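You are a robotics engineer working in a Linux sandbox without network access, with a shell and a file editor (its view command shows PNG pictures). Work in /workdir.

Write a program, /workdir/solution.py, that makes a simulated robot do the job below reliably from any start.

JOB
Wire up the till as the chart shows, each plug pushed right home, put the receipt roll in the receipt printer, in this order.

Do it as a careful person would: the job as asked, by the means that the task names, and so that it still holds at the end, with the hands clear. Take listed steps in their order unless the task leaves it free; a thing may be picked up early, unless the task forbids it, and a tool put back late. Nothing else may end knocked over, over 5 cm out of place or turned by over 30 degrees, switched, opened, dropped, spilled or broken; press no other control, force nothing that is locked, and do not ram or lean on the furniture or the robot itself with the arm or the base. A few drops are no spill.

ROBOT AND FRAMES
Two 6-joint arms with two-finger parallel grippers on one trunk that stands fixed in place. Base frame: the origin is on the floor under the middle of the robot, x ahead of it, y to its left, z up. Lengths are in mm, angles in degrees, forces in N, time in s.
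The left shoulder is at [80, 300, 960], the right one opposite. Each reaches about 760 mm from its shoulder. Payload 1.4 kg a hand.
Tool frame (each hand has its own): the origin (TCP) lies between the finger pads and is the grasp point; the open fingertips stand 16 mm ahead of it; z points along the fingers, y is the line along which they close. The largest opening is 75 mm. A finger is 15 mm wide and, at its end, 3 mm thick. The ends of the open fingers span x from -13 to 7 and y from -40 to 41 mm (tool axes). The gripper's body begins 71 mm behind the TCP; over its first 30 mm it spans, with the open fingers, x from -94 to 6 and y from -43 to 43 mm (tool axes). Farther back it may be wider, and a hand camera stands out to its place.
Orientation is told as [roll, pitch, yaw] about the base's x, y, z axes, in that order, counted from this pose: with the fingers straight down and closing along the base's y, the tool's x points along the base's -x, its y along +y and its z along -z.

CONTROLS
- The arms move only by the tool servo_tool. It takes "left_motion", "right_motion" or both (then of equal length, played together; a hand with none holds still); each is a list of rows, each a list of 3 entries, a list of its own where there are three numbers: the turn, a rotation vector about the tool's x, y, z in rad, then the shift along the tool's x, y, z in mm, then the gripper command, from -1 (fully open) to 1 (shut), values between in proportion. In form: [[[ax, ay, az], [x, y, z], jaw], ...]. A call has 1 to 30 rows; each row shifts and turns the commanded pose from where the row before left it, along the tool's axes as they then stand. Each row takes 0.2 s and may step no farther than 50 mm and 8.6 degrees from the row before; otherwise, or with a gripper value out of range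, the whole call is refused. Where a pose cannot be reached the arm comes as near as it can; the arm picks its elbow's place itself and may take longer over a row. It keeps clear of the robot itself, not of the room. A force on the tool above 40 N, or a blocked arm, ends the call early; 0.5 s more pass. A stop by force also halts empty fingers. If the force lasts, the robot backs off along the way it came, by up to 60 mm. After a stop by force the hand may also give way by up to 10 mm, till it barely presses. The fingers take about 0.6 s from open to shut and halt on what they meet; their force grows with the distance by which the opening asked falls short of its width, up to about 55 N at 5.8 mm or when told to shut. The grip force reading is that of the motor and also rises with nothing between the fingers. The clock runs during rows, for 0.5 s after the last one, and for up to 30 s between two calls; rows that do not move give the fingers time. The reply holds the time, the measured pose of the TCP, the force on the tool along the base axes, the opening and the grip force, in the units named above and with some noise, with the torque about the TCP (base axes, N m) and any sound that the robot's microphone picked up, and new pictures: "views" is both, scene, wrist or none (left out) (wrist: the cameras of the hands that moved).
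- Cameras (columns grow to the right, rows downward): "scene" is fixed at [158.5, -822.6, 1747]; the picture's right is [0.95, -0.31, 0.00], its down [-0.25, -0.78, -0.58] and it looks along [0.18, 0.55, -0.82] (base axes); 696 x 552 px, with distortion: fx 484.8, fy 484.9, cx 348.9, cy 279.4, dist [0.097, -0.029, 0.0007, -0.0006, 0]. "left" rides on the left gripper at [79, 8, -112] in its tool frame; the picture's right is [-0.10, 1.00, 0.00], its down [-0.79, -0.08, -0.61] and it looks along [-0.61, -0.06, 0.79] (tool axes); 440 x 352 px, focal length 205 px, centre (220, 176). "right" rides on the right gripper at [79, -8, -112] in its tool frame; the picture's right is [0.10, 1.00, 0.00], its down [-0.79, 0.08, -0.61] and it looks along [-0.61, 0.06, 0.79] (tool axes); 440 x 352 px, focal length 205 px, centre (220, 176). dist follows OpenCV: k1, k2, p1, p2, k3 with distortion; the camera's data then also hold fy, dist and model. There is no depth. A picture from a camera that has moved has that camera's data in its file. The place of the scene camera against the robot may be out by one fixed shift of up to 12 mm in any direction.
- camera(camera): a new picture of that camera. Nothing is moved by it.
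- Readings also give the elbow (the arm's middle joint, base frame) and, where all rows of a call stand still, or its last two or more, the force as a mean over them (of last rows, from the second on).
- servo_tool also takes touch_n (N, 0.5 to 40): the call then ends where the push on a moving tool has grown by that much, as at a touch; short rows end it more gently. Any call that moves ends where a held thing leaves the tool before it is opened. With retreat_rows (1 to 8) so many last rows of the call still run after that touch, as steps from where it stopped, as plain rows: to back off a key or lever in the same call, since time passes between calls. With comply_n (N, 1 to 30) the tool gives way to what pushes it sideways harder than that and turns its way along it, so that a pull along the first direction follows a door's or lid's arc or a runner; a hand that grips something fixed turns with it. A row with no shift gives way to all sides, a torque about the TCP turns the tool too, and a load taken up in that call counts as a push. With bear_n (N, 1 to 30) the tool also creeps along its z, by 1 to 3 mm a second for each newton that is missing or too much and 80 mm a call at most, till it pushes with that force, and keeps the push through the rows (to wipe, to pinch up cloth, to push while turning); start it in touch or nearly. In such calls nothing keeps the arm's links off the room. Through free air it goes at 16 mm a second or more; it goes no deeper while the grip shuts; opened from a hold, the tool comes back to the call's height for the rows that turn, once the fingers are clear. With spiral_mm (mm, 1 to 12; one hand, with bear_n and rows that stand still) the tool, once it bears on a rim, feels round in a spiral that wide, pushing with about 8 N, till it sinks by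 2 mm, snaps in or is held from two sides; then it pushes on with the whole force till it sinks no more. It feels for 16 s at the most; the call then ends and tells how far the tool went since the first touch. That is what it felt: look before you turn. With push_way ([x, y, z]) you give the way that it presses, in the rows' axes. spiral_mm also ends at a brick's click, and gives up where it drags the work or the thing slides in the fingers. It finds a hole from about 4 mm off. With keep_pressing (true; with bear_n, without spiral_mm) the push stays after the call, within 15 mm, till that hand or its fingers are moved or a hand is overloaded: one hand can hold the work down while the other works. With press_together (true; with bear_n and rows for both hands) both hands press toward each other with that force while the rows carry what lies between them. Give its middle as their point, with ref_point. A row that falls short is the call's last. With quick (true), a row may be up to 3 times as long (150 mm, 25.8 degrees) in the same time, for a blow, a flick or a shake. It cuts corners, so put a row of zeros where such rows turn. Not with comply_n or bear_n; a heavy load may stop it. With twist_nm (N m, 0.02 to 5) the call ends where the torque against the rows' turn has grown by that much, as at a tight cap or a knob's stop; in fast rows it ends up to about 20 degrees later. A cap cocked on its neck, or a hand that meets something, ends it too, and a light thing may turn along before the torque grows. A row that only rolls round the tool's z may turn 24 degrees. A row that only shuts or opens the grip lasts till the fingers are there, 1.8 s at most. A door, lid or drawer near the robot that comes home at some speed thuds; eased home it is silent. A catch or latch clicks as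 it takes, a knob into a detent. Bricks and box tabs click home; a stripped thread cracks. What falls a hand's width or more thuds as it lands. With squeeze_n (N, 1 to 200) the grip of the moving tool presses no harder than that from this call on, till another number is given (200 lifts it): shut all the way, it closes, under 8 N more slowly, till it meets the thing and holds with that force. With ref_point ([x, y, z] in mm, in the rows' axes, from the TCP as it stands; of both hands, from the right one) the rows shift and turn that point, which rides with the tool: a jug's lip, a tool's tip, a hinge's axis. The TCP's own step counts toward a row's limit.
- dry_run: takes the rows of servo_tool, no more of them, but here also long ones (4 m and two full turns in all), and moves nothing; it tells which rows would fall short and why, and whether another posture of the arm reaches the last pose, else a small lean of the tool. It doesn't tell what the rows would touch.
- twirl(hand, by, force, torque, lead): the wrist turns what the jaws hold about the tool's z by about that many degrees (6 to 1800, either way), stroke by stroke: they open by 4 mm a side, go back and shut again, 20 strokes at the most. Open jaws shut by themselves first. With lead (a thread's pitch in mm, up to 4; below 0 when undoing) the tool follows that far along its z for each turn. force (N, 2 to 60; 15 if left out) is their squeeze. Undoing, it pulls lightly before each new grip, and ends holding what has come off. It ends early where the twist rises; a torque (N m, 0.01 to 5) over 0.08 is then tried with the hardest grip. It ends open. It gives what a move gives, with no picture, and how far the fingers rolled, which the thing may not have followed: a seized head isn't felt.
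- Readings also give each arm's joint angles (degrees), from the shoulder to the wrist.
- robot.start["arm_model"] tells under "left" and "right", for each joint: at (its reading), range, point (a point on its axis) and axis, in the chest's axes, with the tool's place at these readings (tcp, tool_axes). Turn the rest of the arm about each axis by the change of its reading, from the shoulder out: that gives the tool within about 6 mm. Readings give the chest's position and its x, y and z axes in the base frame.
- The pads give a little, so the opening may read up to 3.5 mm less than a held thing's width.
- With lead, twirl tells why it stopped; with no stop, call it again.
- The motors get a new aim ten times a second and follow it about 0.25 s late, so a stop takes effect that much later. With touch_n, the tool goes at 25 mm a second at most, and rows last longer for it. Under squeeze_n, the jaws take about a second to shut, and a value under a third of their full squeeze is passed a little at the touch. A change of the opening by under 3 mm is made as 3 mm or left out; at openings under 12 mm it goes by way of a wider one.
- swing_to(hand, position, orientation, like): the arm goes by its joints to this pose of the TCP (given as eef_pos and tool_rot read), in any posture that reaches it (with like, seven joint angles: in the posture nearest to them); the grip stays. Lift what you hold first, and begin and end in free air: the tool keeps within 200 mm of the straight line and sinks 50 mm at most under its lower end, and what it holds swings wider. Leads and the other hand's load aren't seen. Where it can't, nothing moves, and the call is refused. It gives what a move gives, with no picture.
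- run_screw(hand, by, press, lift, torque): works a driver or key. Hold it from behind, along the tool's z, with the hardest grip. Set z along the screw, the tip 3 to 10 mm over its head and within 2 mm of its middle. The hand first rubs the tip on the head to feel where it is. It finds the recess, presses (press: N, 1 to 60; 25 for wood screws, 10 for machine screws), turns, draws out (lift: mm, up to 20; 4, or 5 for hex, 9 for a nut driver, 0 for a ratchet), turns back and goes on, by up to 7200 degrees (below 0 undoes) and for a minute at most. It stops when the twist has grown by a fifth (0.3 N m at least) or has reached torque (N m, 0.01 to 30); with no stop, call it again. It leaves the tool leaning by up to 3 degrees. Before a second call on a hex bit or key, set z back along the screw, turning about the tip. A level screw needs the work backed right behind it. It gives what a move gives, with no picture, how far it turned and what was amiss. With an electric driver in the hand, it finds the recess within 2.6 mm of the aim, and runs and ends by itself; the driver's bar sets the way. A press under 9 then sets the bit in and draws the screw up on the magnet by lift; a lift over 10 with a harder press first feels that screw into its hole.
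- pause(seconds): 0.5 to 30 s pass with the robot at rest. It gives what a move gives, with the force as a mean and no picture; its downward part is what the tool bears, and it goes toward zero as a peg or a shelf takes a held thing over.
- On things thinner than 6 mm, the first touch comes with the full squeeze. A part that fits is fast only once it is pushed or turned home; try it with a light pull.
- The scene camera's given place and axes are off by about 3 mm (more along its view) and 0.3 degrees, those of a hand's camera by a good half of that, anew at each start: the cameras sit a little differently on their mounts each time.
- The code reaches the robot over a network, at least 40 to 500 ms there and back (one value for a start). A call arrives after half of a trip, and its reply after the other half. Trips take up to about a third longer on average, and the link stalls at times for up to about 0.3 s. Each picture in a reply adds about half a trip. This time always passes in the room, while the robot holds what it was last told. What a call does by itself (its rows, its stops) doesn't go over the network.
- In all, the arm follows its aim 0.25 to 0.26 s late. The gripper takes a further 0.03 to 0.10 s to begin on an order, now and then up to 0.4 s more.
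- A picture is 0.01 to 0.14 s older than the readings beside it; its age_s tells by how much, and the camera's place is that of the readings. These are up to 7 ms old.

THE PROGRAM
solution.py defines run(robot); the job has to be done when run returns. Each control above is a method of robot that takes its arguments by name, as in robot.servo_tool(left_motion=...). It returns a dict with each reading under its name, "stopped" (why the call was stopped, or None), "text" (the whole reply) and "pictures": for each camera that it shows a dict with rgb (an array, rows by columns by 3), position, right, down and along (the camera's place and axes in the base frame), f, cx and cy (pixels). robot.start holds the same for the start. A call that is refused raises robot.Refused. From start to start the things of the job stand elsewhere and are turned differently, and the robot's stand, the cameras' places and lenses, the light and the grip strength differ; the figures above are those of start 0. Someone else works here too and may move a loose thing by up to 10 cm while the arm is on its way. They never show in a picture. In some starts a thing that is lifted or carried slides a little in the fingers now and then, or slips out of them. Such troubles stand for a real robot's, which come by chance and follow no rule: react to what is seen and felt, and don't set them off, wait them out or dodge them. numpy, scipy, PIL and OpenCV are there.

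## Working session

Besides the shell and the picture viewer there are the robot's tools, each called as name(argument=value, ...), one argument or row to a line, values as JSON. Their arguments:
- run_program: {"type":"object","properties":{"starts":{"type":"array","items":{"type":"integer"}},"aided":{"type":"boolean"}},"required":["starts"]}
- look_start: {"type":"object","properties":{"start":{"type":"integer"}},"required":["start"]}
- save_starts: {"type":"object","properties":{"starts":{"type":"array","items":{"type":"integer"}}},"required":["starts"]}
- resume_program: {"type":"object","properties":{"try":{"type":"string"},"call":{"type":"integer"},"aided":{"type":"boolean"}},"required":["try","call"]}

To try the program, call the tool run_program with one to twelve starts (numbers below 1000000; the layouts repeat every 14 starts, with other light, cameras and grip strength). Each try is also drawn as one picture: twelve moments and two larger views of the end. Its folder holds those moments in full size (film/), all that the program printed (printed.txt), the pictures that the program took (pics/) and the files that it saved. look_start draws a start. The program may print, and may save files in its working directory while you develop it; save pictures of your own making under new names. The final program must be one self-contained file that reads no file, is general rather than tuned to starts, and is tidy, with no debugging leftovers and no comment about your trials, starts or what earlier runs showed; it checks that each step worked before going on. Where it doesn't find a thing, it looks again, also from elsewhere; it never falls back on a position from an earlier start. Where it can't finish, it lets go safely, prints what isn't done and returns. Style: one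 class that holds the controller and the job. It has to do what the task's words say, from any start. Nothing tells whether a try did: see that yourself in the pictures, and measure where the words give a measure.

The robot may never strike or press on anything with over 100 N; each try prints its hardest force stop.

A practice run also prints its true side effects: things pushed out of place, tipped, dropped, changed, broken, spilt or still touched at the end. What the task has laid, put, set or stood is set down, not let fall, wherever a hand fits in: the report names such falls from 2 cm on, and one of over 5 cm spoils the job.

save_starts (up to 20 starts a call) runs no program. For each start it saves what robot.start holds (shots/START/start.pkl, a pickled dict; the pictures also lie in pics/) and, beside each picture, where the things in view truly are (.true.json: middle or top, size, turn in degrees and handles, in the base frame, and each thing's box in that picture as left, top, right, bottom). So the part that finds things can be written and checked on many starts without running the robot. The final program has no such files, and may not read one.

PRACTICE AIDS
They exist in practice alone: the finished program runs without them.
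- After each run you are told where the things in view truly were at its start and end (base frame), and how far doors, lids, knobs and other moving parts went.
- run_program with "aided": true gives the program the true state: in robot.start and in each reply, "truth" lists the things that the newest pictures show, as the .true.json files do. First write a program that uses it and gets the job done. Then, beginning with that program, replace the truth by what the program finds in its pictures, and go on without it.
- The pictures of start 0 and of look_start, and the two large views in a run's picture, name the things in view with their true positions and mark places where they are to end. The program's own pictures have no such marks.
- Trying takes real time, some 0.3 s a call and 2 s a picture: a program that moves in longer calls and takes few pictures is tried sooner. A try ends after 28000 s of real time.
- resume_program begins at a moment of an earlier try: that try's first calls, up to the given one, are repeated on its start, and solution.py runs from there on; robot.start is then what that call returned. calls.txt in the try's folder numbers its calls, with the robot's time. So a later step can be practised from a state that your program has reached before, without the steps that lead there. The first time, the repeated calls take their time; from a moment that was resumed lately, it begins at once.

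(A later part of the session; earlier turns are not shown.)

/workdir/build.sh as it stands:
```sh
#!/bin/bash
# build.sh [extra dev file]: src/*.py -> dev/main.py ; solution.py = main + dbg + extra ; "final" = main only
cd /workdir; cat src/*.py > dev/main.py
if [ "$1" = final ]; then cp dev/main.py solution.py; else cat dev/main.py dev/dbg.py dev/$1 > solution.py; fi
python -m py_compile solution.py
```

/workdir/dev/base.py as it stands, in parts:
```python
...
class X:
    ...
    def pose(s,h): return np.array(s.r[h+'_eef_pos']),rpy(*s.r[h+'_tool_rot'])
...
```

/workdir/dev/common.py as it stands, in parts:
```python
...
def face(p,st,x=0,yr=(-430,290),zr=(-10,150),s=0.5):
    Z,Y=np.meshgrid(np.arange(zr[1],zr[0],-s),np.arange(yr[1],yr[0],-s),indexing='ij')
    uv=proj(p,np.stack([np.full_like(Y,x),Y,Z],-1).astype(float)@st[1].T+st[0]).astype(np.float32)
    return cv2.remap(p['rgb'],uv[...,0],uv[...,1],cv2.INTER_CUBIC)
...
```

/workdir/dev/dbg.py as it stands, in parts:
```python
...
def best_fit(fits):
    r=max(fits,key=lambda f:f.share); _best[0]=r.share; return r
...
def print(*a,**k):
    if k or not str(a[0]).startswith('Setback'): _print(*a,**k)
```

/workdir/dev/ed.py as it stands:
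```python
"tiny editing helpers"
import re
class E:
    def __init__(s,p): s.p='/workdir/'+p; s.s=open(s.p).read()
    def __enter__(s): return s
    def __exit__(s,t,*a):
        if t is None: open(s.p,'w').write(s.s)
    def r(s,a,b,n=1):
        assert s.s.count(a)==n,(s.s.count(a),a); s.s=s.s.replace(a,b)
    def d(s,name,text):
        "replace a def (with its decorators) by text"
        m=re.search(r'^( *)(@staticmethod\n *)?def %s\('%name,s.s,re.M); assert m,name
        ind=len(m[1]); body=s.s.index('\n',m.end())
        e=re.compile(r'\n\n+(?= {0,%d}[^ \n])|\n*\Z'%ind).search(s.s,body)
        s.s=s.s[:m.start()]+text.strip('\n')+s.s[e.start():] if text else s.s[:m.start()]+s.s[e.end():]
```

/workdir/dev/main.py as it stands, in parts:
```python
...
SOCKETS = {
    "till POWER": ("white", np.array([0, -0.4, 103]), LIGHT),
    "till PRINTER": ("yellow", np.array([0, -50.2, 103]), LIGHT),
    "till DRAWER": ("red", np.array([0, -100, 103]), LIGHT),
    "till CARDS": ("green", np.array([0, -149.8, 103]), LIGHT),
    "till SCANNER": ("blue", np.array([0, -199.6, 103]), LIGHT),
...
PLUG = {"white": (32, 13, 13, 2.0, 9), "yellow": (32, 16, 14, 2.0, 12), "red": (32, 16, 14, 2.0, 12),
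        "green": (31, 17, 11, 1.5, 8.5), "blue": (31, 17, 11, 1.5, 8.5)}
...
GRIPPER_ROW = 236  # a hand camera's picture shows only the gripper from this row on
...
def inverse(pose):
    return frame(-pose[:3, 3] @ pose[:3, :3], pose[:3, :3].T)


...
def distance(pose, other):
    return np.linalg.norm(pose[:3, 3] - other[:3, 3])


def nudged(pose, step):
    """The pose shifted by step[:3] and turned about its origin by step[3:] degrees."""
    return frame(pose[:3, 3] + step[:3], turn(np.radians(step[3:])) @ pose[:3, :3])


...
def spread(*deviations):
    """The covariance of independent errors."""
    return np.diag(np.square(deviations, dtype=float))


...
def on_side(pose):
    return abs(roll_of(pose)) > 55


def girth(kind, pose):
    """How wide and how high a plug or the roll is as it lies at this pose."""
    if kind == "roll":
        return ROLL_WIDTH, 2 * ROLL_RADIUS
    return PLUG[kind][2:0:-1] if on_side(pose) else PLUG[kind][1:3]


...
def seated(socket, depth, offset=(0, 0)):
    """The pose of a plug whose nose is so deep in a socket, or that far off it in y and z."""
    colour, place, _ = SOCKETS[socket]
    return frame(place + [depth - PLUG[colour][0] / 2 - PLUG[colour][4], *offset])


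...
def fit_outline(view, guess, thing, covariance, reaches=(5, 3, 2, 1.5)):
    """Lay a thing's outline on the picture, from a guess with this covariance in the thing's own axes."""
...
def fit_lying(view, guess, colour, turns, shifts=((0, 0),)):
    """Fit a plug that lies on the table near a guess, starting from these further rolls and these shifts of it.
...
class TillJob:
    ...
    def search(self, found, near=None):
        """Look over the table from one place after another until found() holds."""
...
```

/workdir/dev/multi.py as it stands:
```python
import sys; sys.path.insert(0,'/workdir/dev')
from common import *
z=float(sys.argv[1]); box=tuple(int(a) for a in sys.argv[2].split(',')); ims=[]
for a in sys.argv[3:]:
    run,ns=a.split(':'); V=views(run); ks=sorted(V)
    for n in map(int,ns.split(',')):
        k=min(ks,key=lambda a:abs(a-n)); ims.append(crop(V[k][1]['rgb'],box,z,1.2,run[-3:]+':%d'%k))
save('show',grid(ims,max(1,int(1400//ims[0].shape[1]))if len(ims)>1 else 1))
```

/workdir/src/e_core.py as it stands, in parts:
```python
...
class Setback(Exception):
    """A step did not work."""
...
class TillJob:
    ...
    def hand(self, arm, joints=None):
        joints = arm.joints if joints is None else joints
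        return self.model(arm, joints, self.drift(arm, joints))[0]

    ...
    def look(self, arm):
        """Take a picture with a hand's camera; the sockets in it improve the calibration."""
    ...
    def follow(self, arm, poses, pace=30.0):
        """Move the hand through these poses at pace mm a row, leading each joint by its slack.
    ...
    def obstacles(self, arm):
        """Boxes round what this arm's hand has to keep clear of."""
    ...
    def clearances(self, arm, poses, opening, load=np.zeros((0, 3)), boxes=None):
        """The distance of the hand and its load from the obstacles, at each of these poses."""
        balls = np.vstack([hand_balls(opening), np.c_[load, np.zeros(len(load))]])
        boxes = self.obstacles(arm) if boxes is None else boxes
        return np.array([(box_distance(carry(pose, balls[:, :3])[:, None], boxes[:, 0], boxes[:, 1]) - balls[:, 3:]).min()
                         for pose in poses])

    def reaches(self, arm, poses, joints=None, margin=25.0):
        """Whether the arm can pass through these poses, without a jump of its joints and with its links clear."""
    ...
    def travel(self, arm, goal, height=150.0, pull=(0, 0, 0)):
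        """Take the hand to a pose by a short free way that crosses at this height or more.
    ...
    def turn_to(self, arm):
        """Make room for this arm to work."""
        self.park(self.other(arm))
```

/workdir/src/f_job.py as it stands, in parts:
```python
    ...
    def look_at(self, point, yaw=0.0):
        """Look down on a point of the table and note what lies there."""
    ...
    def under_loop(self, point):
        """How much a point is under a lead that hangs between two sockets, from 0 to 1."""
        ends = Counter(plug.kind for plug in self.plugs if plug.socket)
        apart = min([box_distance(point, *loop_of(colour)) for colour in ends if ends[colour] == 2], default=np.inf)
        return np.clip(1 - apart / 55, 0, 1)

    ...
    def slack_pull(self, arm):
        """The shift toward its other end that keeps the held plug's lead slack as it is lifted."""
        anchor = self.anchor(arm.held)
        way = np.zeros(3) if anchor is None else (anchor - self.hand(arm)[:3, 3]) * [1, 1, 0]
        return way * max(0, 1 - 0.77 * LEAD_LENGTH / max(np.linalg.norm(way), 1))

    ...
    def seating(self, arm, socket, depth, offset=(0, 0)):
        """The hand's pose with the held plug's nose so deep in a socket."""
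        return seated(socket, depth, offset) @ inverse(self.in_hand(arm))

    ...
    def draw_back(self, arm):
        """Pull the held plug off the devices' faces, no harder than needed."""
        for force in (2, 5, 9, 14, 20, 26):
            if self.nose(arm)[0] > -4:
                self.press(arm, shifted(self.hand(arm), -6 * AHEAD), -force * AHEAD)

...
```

```bash
cd /workdir && cat > dev/shares.py <<'E'
import sys,re,glob,numpy as np,collections
H=collections.defaultdict(list)
for f in sorted(sum((glob.glob(f'/workdir/runs/{p}*/dbg.txt') for p in sys.argv[1:]),[])):
    seq=[]
    for l in open(f):
        m=re.search(r'prior \[(.*?)\]',l)
        if m: prior=np.array(m[1].split(),float); seq=[]
        m=re.search(r'held ([0-9.]+) \[(.*?)\]',l)
        if m: seq.append('%d'%(100*float(m[1]))+('(%d)'%d if abs(d:=float(m[2].split()[4])-prior[4])>4.5 else ''))
        m=re.search(r' (HOME|MISSED) (.*)',l)
        if m and seq: H[m[2]].append(' '.join(seq)+(' M' if m[1]=='MISSED' else '')); seq=[]
for k in sorted(H): print('%-16s'%k,' | '.join(H[k][:12]))
E
python dev/shares.py 017; python dev/multi.py 3 140,90,300,230 017_start104:331,334,336,344,353,355,365,376; cat dev/heldfit.py
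```

```text
card reader      87 83 98 | 100 100 100 | 100 100 100 | 91 83 87 | 100 100 100 M | 100 100 | 98 91 91 | 98 96 100
cash drawer      90 88 88 | 91 91 93 | 88 87 88 | 73 82 73 | 87 85 87 | 91 84 89 | 85 83 87 | 82 82 73
power supply     95 82 92 | 84 73 73 | 77 63 70 | 97 95 92 | 81 89 81 | 84 79 89 | 97 97 97
receipt printer  98 98 98 | 96 93 96 | 79 77 70 M | 98 90 | 91 94 94 | 93 96 96 | 98 98 98 | 98 96 98 | 94 96 96 | 88 88 88 | 98 98 98
scanner          91 89 89 | 84 80 93 | 85 91 96 | 69 68 84 | 88 88 93 | 84 68 87 | 71 79 80
till CARDS       88(-6) 98 100 M | 96 98 M | 91 98 | 84(10) 100(10) 76 M | 98 100 | 96 93 100 | 94 77 89 | 98 100 98 | 100 96 100 | 79(-9) 100 98
till DRAWER      98 96 98 | 98 98 98 | 96 98 98 | 94 91 98 | 98 98 98 | 77 92 96 | 96 94 98
till POWER       70 71 62 | 51 65 42 | 63 72 53 M | 65 46 | 56 66 54 M | 72 59 M | 74 55 | 82 84 62 | 63 63 47 | 61 76 56
till PRINTER     96 98 96 | 90 98 98 | 98 98 98 | 96 96 98 | 98 98 98 | 100 98 98 | 94 96 96
till SCANNER     81 65 79 | 66(14) 73(14) 61 M | 79(-8) 83(-8) M | 96 92 M | 78(-6) 69(-6) M | 85 92 | 89 87 89 | 72 56 77 M | 56(-9) 72 | 77 61 80 | 55 60 83 | 78 64 78
from rollfit import *
ims=[]
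for run in ('014_start8','014_start7','014_start3'):
    V=views(run); ks=sorted(V); G={}
    for k in ks:
        h=V[k][0]['held']
        if h and h[0]!='roll': G.setdefault(h[2].tobytes(),[]).append(k)
    for kk in G.values():
        rows=[]
        for k in kk[:5]:
            K=V[k][0]; h=K['held']; v=mkview(*V[k]); v.free[:GRIPPER_ROW]=1; g=v.pose@h[2]
            a=fit_outline(v,g,h[0],spread(.5,3,2,.4,.4,.4),(6,3,2,1.5)); b=fit_outline(v,g,h[0],spread(1,3,3,1,5,1),(6,3,2,1.5))
            tip=lambda f:carry(inverse(g)@f.pose,(PLUG[h[0]][0]/2+PLUG[h[0]][4],0,0))
            tilt=lambda p:np.degrees(np.arctan2(*(inverse(K['hand'])@p)[[2,0],0]*[1,-1]))
            rows.append([a.share,b.share,tilt(g),tilt(b.pose),tip(a)[2],tip(b)[2],tip(b)[0]])
        print(run[4:],kk[0],h[0][0],"prior %.1f"%rows[0][2],np.array(rows)[:,3].round(1),np.array(rows)[:,5].round(1),np.array(rows)[:,1].round(2))
        if len(ims)<24:
            im=crop(V[k][1]['rgb'],(185,130,255,200),3,1.3,k)
            pts,outs,rad=outline_of(v,a.pose,h[0]); P=carry(a.pose,pts); u=project(v,P)+outs*(rad*205/carry(inverse(v.pose),P)[:,2])[:,None]
            for q in u: cv2.circle(im,tuple(((q-[185,130]+.5)*3).astype(int)),0,(255,0,255),1)
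            ims.append(im)
save('show',grid(ims,6))
```

View /workdir/pics/show.png

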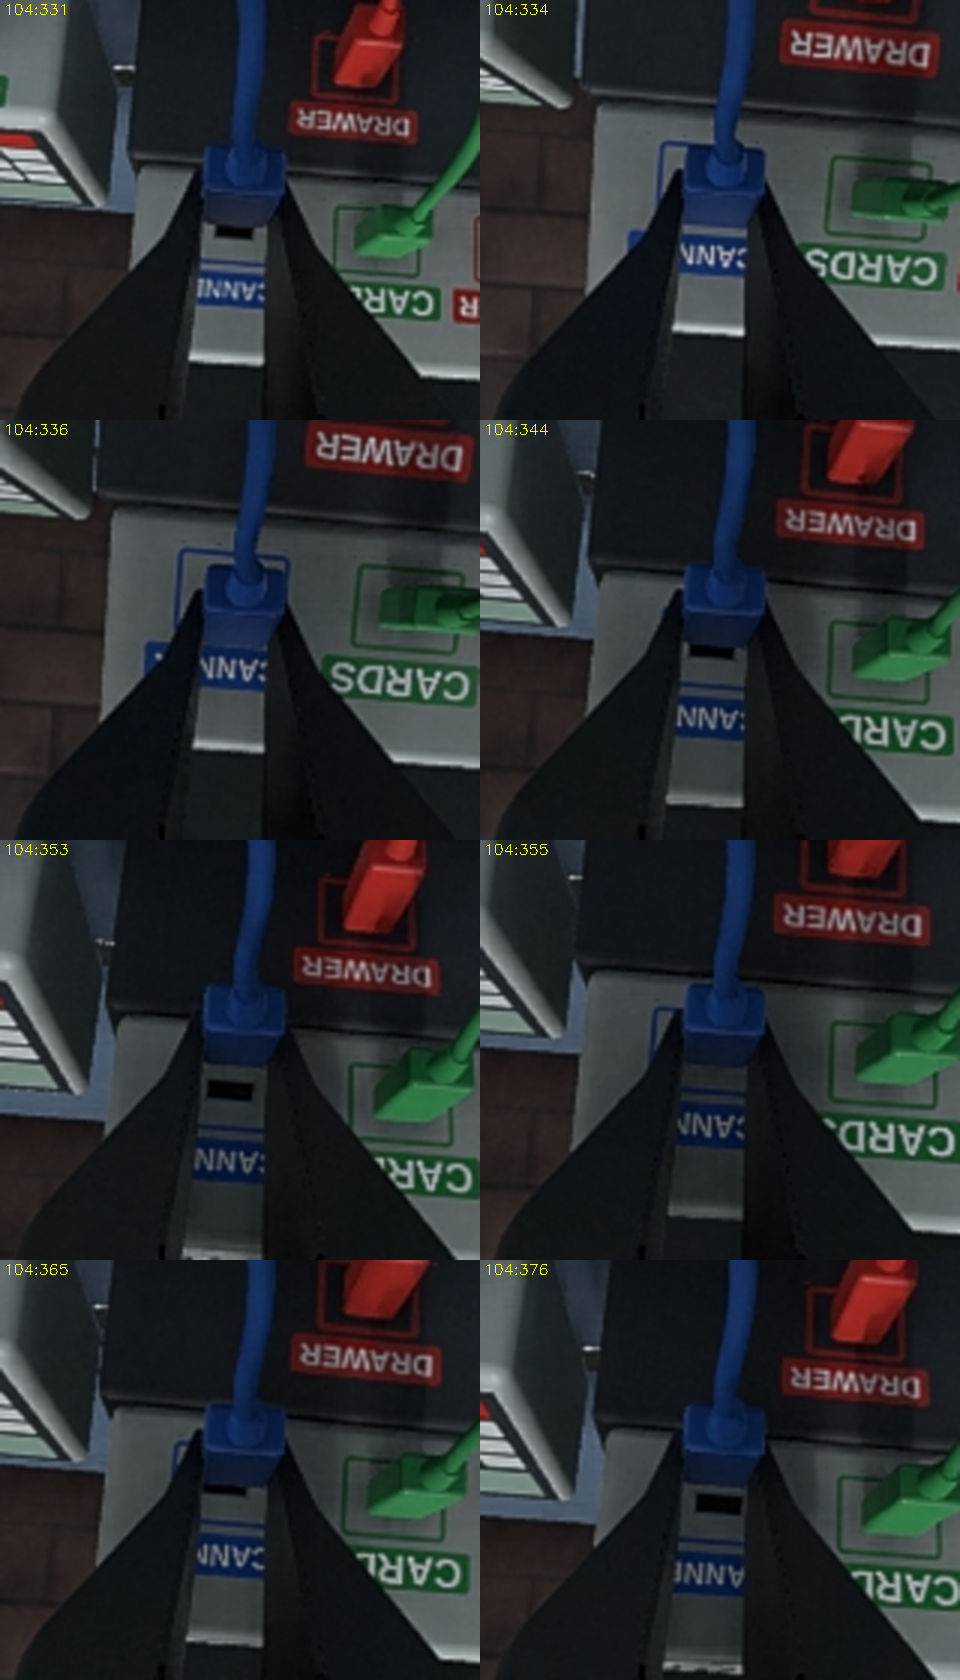

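```bash
cd /workdir && python dev/multi.py 1.5 0,0,440,260 017_start104:2,9 017_start105:2,6
```

```text
(no output)
```

View /workdir/pics/show.png

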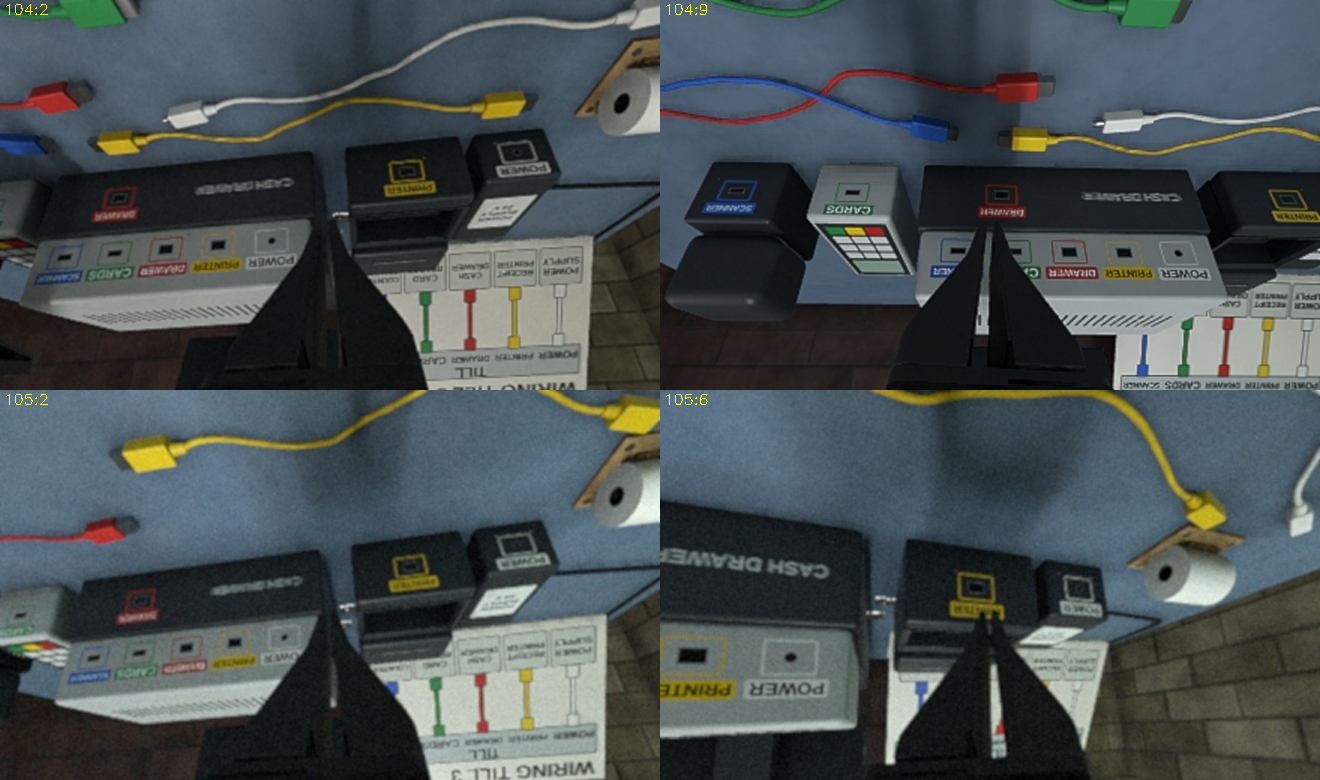

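```bash
cd /workdir && sed -n '/ WORK/,/51 TRUTH/p' runs/019_start111/dbg.txt | cut -c1-150 | head -34; python dev/multi.py 1.5 70,0,370,260 019_start111:25,28,34,36,41,43,47,49
```

```text
  21 WORK receipt printer : l yellow (-23 204 6 / 88) (t20 l18 k180 r12 s0 u4.5)
  24   look l marks 0 [-48.4 230.4 91.4 18.6 -19.0 -98.0] corr [-0.1 0.0 -0.1]
  27   look l marks 0 [-28.5 196.4 46.9 19.3 -19.0 -95.7] corr [-0.2 0.0 -0.1]
  30 SETBACK receipt printer : the fingers missed a yellow plug [0.0, 3.2]
  34   look l marks 5 [-108.5 190.4 169.1 -0.3 -0.7 -0.1] corr [0.7 -3.0 3.2]
  34   table w(-163 382 7 / 85)1.0 y(-26 -149 6 / -89)1.0 w(-193 33 6 / -95)0.9 r(-62 -188 6 / 100)0.9 r(1 -533 6 / -79)0.9 g(-150 -421 5 / -84)0.9 b(
  34 WORK receipt printer : r yellow (-26 194 7 / 90) (t35 l-9 k-12 r12 s-3 u0)
  37   look r marks 2 [-56.9 162.2 84.4 -10.9 -33.6 83.8] corr [1.1 -3.9 -3.8]
  37 SETBACK receipt printer : a yellow plug is not where it was [2.0, 28.3]
  40   look l marks 5 [-109.9 194.7 166.6 -0.5 -0.3 0.3] corr [0.7 1.2 0.6]
  40   table w(-163 382 7 / 86)1.0 y(-26 -149 6 / -89)1.0 w(-193 33 7 / -95)1.0 r(-62 -188 6 / 100)0.8 r(1 -533 6 / -79)0.8 g(-150 -421 5 / -84)0.8 b(
  40 WORK receipt printer : r yellow (-26 194 7 / 90) (t35 l-9 k-12 r12 s-3 u0)
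  43   look r marks 2 [-56.1 164.7 89.3 -11.0 -33.9 84.3] corr [-0.2 -0.7 -0.8]
  43 SETBACK receipt printer : a yellow plug is not where it was [2.0, 28.3]
  46   look l marks 5 [-109.6 193.8 166.3 -0.4 0.0 0.1] corr [0.6 0.6 0.2]
  46   table w(-163 382 7 / 86)1.0 y(-26 -150 5 / -89)1.0 w(-193 33 6 / -95)1.0 r(-62 -188 6 / 100)0.7 r(1 -533 6 / -79)0.7 g(-150 -421 5 / -84)0.7 b(
  46 WORK receipt printer : r yellow (-26 194 7 / 90) (t35 l-9 k-12 r12 s-3 u0)
  49   look r marks 2 [-56.0 168.1 89.6 -11.1 -34.1 84.6] corr [-0.7 0.1 -0.6]
  49 SETBACK receipt printer : a yellow plug is not where it was [2.0, 28.3]
  51   look r marks 5 [-110.5 -151.3 156.6 -0.2 1.0 0.2] corr [0.3 1.0 -0.1]
  51   table g(-182 -73 6 / 95)1.0 b(-127 -156 6 / 90)1.0 r(-62 -190 7 / 100)1.0 y(-11 198 9 / -99)1.0 w(-163 382 7 / 86)0.9 y(-26 -150 5 / -89)0.9 w(
  51 TRUTH {'name': 'yellow plug', 'centre': [468.0, -197.0, 747.0], 'size': [16.0, 14.0, 55.0], 'yaw': 180.0, 'tilt': 90, 'foot_top_z': [740.0, 754.0
  51 WORK cash drawer : r red (-62 -190 7 / 100) (t48.5 l0 k-12 r22 s-7 u0)
  53   look r marks 2 [-61.8 -218.5 80.7 0.2 -48.1 87.6] corr [1.1 2.0 -0.4]
  57   look r marks 1 [-57.4 -199.4 36.2 -1.1 -48.4 87.7] corr [0.2 -0.2 -0.1]
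  59   picked w 15.10 prior [11.7 0.0 -8.0 0.0 1.6 -0.0]
  59 LAY (-135 91 7 / 90) 0
  65   look r marks 5 [-80.9 -162.0 51.1 0.1 -48.1 -0.2] corr [0.4 0.5 0.1] held 0.86 [11.5 -0.7 -7.8 -0.1 2.5 -0.1]
  68   look r marks 5 [-50.0 -157.9 46.2 0.5 -49.8 -0.2] corr [-0.0 0.6 0.1] held 0.86 [11.5 -0.7 -7.8 -0.1 2.5 -0.1]
  70   look r marks 5 [-42.6 -158.8 47.9 0.4 -49.5 -0.4] corr [-0.1 0.2 0.1] held 0.86 [11.5 -0.7 -7.7 -0.1 2.2 -0.1]
  71   aligned [3.3 -0.1 0.6]
  72   press 8 [4.8 -0.5 0.3]
  73   press 15 [8.3 -0.5 0.3]
  74   press 21 [9.9 -0.5 0.2]
```

View /workdir/pics/show.png

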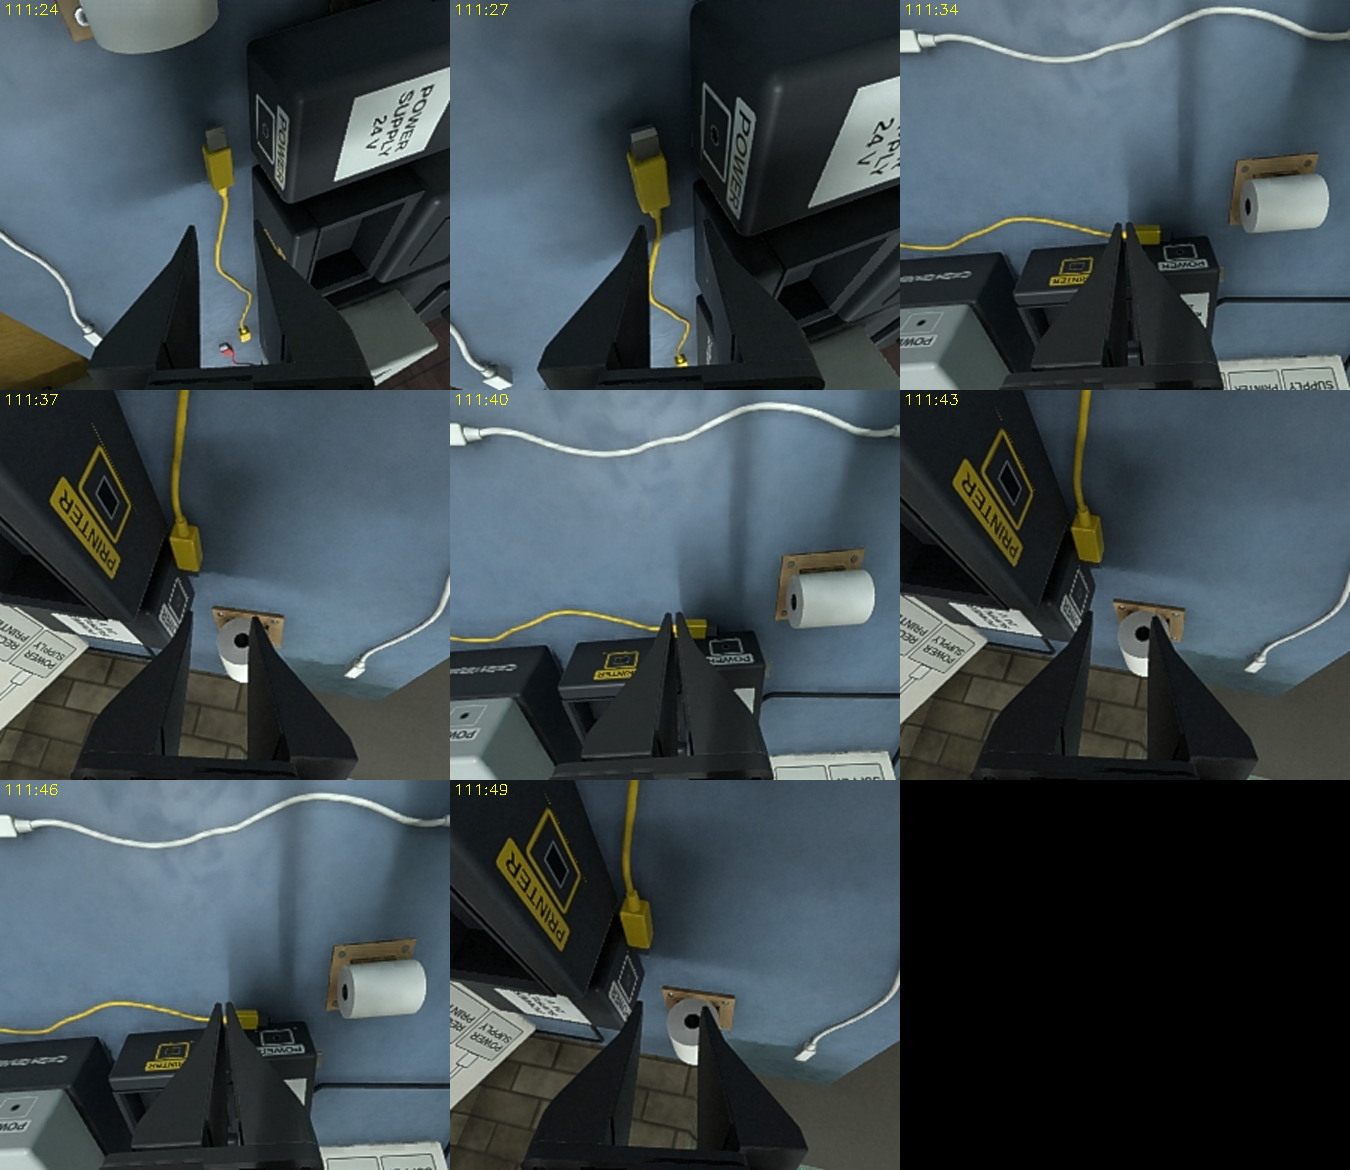

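```bash
cd /workdir && python - <<'E'
import sys; sys.path.insert(0,'dev')
from ed import E
with E('src/e_core.py') as e:
    e.d('sight_held','''    @staticmethod
    def sight_held(view, thing):
        """Measure how a thing sits in the fingers; a later sighting counts only if it is plainly better."""
        view.free[GRIPPER_ROW:] = 0
        loose = spread(4, 2, 4, 0.5, 0.5, 0.5) if thing.kind == "roll" else spread(1, 3, 3, 0.5, 5, 0.5)
        fit = best_fit(fit_outline(view, view.pose @ nudged(thing.gripped, [0, shift, 0, 0, 0, 0]), thing.kind,
                                   loose, (6, 3, 2, 1.5)) for shift in (0, -3, 3))
        if fit.share > max(0.4, thing.share + 0.17):
            thing.in_camera, thing.share = inverse(view.pose) @ fit.pose, fit.share
''')
    e.r('''def tool_reading(reply, name):''','''def sighting_offset(socket):
    """Where before a socket a held plug is seen against a plain face."""
    return (0, -19) if socket.startswith("till") else (0, 5)


def tool_reading(reply, name):''')
with E('src/f_job.py') as e:
    e.r("arm.held, thing.in_camera, thing.width, thing.sightings = thing, thing.gripped, arm.width, []",
        "arm.held, thing.in_camera, thing.width, thing.share = thing, thing.gripped, arm.width, 0.0")
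    e.r('''        self.travel(arm, self.seating(arm, socket, -40, (0, 5)), max(SOCKETS[socket][1][2] + 25, 95), self.slack_pull(arm))
        self.look(arm)
        for offset in ((0, 0.5), (0, 0.5), (1.2, 1.5), (-1.2, -0.5), (-1.2, 1.5), (1.2, -0.5)):
''','''        before = self.seating(arm, socket, -40, sighting_offset(socket))
        self.travel(arm, before, max(SOCKETS[socket][1][2] + 25, 95), self.slack_pull(arm))
        for offset in ((0, 0.5), (0, 0.5), (1.2, 1.5), (-1.2, -0.5), (-1.2, 1.5), (1.2, -0.5)):
            plug.share = 0.0
            self.look(arm)
''')
    e.r('''            plug.sightings = []
            self.draw_back(arm)
''','''            self.draw_back(arm)
            self.follow(arm, [before], 12)
''')
    e.r("(-10, (0, 25)), (-40,))]","(-10, (0, 25)), (-40, sighting_offset(socket)))]")
    e.r('''                if self.clearances(arm, [pose], 3)[0] > 20 and self.reaches(arm, [pose]):
                    self.turn_to(arm)
                    arm.opening = 3''','''                if pose[0, 3] > place[0] - 35 and self.clearances(arm, [pose], 3)[0] > 20 and self.reaches(arm, [pose]):
                    self.turn_to(arm)
                    arm.opening = 3''')
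    e.r('''        plug.fresh = fit.share > 0.45 and distance(fit.pose, plug.pose) < 15
        if not plug.fresh:
            raise Setback(f"a {plug.kind} plug is not where it was")
        planned, plug.pose = plug.pose, fit.pose
''','''        if fit.share < 0.45:
            self.lose(plug, view)
        planned, plug.pose, plug.fresh = plug.pose, fit.pose, True
        if distance(fit.pose, planned) > 12 or (fit.pose[:3, 0] @ planned[:3, 0] < 0.96):
            raise Setback(f"a {plug.kind} plug has moved")
''')
    e.r('''        fit = fit_lying(self.look(arm), plug.pose, plug.kind, (0, 30, -30), ((0, 0), (6, 0), (-6, 0), (0, 6), (0, -6)))
''','''        view = self.look(arm)
        fit = fit_lying(view, plug.pose, plug.kind, (0, 30, -30), ((0, 0), (6, 0), (-6, 0), (0, 6), (0, -6)))
''')
    e.r('''        fit = fit_outline(self.look(arm), plug.pose, plug.kind, spread(1.5, 2, 1.5, 0.5, 0.5, 2), (6, 3, 2, 1.5))
        if fit.share < 0.15:
            plug.fresh = False
            raise Setback(f"a {plug.kind} plug is not where it was")
''','''        fit = fit_outline(self.look(arm), plug.pose, plug.kind, spread(1.5, 2, 1.5, 0.5, 0.5, 2), (6, 3, 2, 1.5))
        if fit.share < 0.15:
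            self.lose(plug)
''')
    e.r("self.lose(plug, view)","self.lose(plug)")
    e.r('''        view = self.look(arm)
        fit = fit_lying(view, plug.pose''','''        fit = fit_lying(self.look(arm), plug.pose''')
    e.r('''    def close_in(self, arm, plug, grip):''','''    def lose(self, plug):
        """Forget a plug that is not where it was, and look for it there."""
        self.plugs = [other for other in self.plugs if other is not plug]
        self.look_at(plug.pose[:3, 3])
        raise Setback(f"a {plug.kind} plug is not where it was")

    def close_in(self, arm, plug, grip):''')
    e.r('''            cost += 40 * self.under_loop(pose[:3, 3]) + 10''','''            highest = grip.lift + (width + grip.room / 2) * abs(hand[:3, 1] @ pose[:3, 1 + (not on_side(pose))])
            cost += 3 * max(0, highest + 5 - height)
            cost += 40 * self.under_loop(pose[:3, 3]) + 10''')
    e.r("width, boxes, rated = girth(plug.kind, pose)[0], self.obstacles(arm), []","(width, height), boxes, rated = girth(plug.kind, pose), self.obstacles(arm), []")
E
grep -n "sightings" src/*.py dev/dbg.py; sed -n '/def take_seated/,/def lay_anew/p' src/f_job.py | head -20
```

```text
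    def take_seated(self, plug):
        """Grip a plug that sits in a socket; gives the arm that has it."""
        socket, plug.socket = plug.socket, None
        try:
            plan = self.plan_grip(plug, plug.pose, socket)
            if not plan:
                raise Setback(f"the plug in the {socket} socket cannot be gripped")
            self.pick(plan[1], plug, plan[2])
        except Setback:
            plug.socket, plug.pose = socket, seated(socket, PLUG[plug.kind][4])
            raise
        return plan[1]

    def check_plugs(self):
        """Look at every plug that should be home; push in one that stands out, and forget one that is gone."""
        for plug in sorted((plug for plug in self.plugs if plug.socket), key=lambda plug: -plug.pose[1, 3]):
            out, socket = self.stands_out(plug), plug.socket
            if out == np.inf:
                self.plugs = [other for other in self.plugs if other is not plug]
            elif out > HOME_WITHIN:
```

```bash
cd /workdir && python - <<'E'
import sys; sys.path.insert(0,'dev')
from ed import E
with E('src/f_job.py') as e:
    e.r("        socket, plug.socket = plug.socket, None\n","        known, socket, plug.socket = self.plugs, plug.socket, None\n")
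    e.r("            plug.socket, plug.pose = socket, seated(socket, PLUG[plug.kind][4])\n            raise","            self.plugs, plug.socket, plug.pose = known, socket, seated(socket, PLUG[plug.kind][4])\n            raise")
E
./build.sh none.py; cd dev; (OMP_NUM_THREADS=1 timeout 550 python fake.py 0 1 2 3 4 5 6 2>&1 | cut -c1-250) & (OMP_NUM_THREADS=1 timeout 550 python fake.py 7 8 10 11 12 13 2>&1 | cut -c1-250); wait
```

```text
7 45 l(k-12 ) [z400 y-20] >-175,309 r(t48.5 ) | l [z421 y-0] >-175,6 l(k12 ) | r(t20 l-10 s0 ) SHIFT r(t48.5 k-12 s-7 ) [z400 y20] >-135,-411 r | r [z421 y0] >-135,-556 r | r(k12 s-7 ) [z396 y0] >-135,-666 r |
8 20 l [z396 y-0] >-135,-121 l | l [z400 y-0] >-175,6 l(k12 ) | r(t20 l18 s0 ) SHIFT r(t48.5 k12 s-7 ) [z400 y20] >-135,-411 r | r [z400 y20] >-135,-556 r | r(s-7 ) [z421 y-0] >-135,-666 r |
10 25 l(k-12 ) [z400 y-0] >-155,370 l | l(k-12 ) [z421 y20] >-175,6 l(k12 ) | r(t48.5 k-12 s-7 ) [z400 y20] >-135,-411 r | r [z421 y20] >-135,-556 r(k12 ) | r(s-7 ) [z421 y0] >-135,-666 r |
11 22 l [z421 y0] >-135,-121 l | l(k-12 ) [z400 y20] >-175,6 l(k12 ) | r(t48.5 k12 s-7 ) [z400 y45] >-135,-411 r | r [z400 y20] >-135,-556 r | r(t20 l10 s0 ) SHIFT r(s-7 ) [z421 y20] >-135,-666 r |
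12 22 l(t35 k-12 ) [z421 y0] >-135,-121 l | l(k-12 ) [z400 y20] >-175,6 l(k12 ) | r(t48.5 s-7 ) [z400 y45] >-135,-411 r | r [z400 y20] >-135,-556 r | r(t0 s0 ) SHIFT r(k12 s-7 ) [z421 y20] >-135,-666 r |
13 26 l(t0 l-10 r12 s0 ) SHIFT r [z400 y45] >-135,-121 l | l [z400 y0] >-175,6 l(k12 ) | r(t48.5 k-12 s-7 ) [z400 y20] >-135,-411 r | r [z421 y20] >-135,-556 r | r(s-7 ) [z421 y-0] >-135,-666 r |
0 37 l(t35 l18 s0 ) SHIFT l [z400 y-20] >-175,309 r(t48.5 ) | l(k-12 s1 ) [z421 y0] >-175,6 l(k12 ) | r(t48.5 s-7 ) [z400 y20] >-135,-411 r | r [z421 y20] >-135,-556 r | r(t0 l18 r12 s0 ) SHIFT r(k12 s-7 ) [z396 y0] >-155,-655 r |
1 46 l [z400 y-20] >-175,309 r(t48.5 ) | l [z421 y0] >-175,6 l(k12 ) | r(t48.5 k12 s-7 ) [z400 y20] >-135,-411 r | r [z400 y-0] >-135,-556 r | r(t20 l10 s0 ) SHIFT r(k12 s-7 ) [z396 y-0] >-135,-666 r |
2 23 l(k-12 s1 ) [z396 y0] >-135,-121 l | l [z400 y-0] >-175,6 l(k12 ) | r(t20 l-18 s0 ) SHIFT r(t48.5 k-12 s-7 ) [z400 y20] >-135,-411 r | r [z400 y20] >-135,-556 r | r(k12 s-7 ) [z421 y0] >-135,-666 r |
3 21 l(k-12 ) [z396 y-0] >-135,-121 l | l(k-12 ) [z400 y-0] >-175,6 l(k12 ) | r(t35 l-18 s0 ) SHIFT r(t48.5 k-12 s-7 ) [z400 y20] >-135,-411 r | r [z400 y20] >-135,-556 r | r(k12 s-7 ) [z421 y-0] >-135,-666 r |
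4 28 l(t35 s-7 ) [z400 y0] >-155,370 l | l [z421 y20] >-175,6 l(k12 ) | r(t35 l-18 s0 ) SHIFT r(t48.5 s-7 ) [z400 y20] >-135,-411 r | r [z421 y20] >-135,-556 r | r(s-7 ) [z421 y-0] >-135,-666 r |
5 44 l [z400 y-20] >-175,309 r(t48.5 ) | r(k-12 ) [z400 y45] >-175,6 l(k12 ) | r(t48.5 k12 s-7 ) [z400 y20] >-135,-411 r | r [z400 y-0] >-135,-556 r | r(k12 s-7 ) [z396 y0] >-135,-666 r |
6 39 l(t35 l10 s0 ) SHIFT l(k12 ) [z400 y0] >-155,370 l(k-12 ) | l(t20 k180 r12 s0 ) SHIFT l(t35 k-12 r12 ) [z421 y0] >-175,6 l(k12 ) | r(t48.5 k-12 s-7 ) [z400 y20] >-135,-411 r | r [z421 y20] >-135,-556 r | r(s-7 ) [z421 y0] >-135,-666 r |
```

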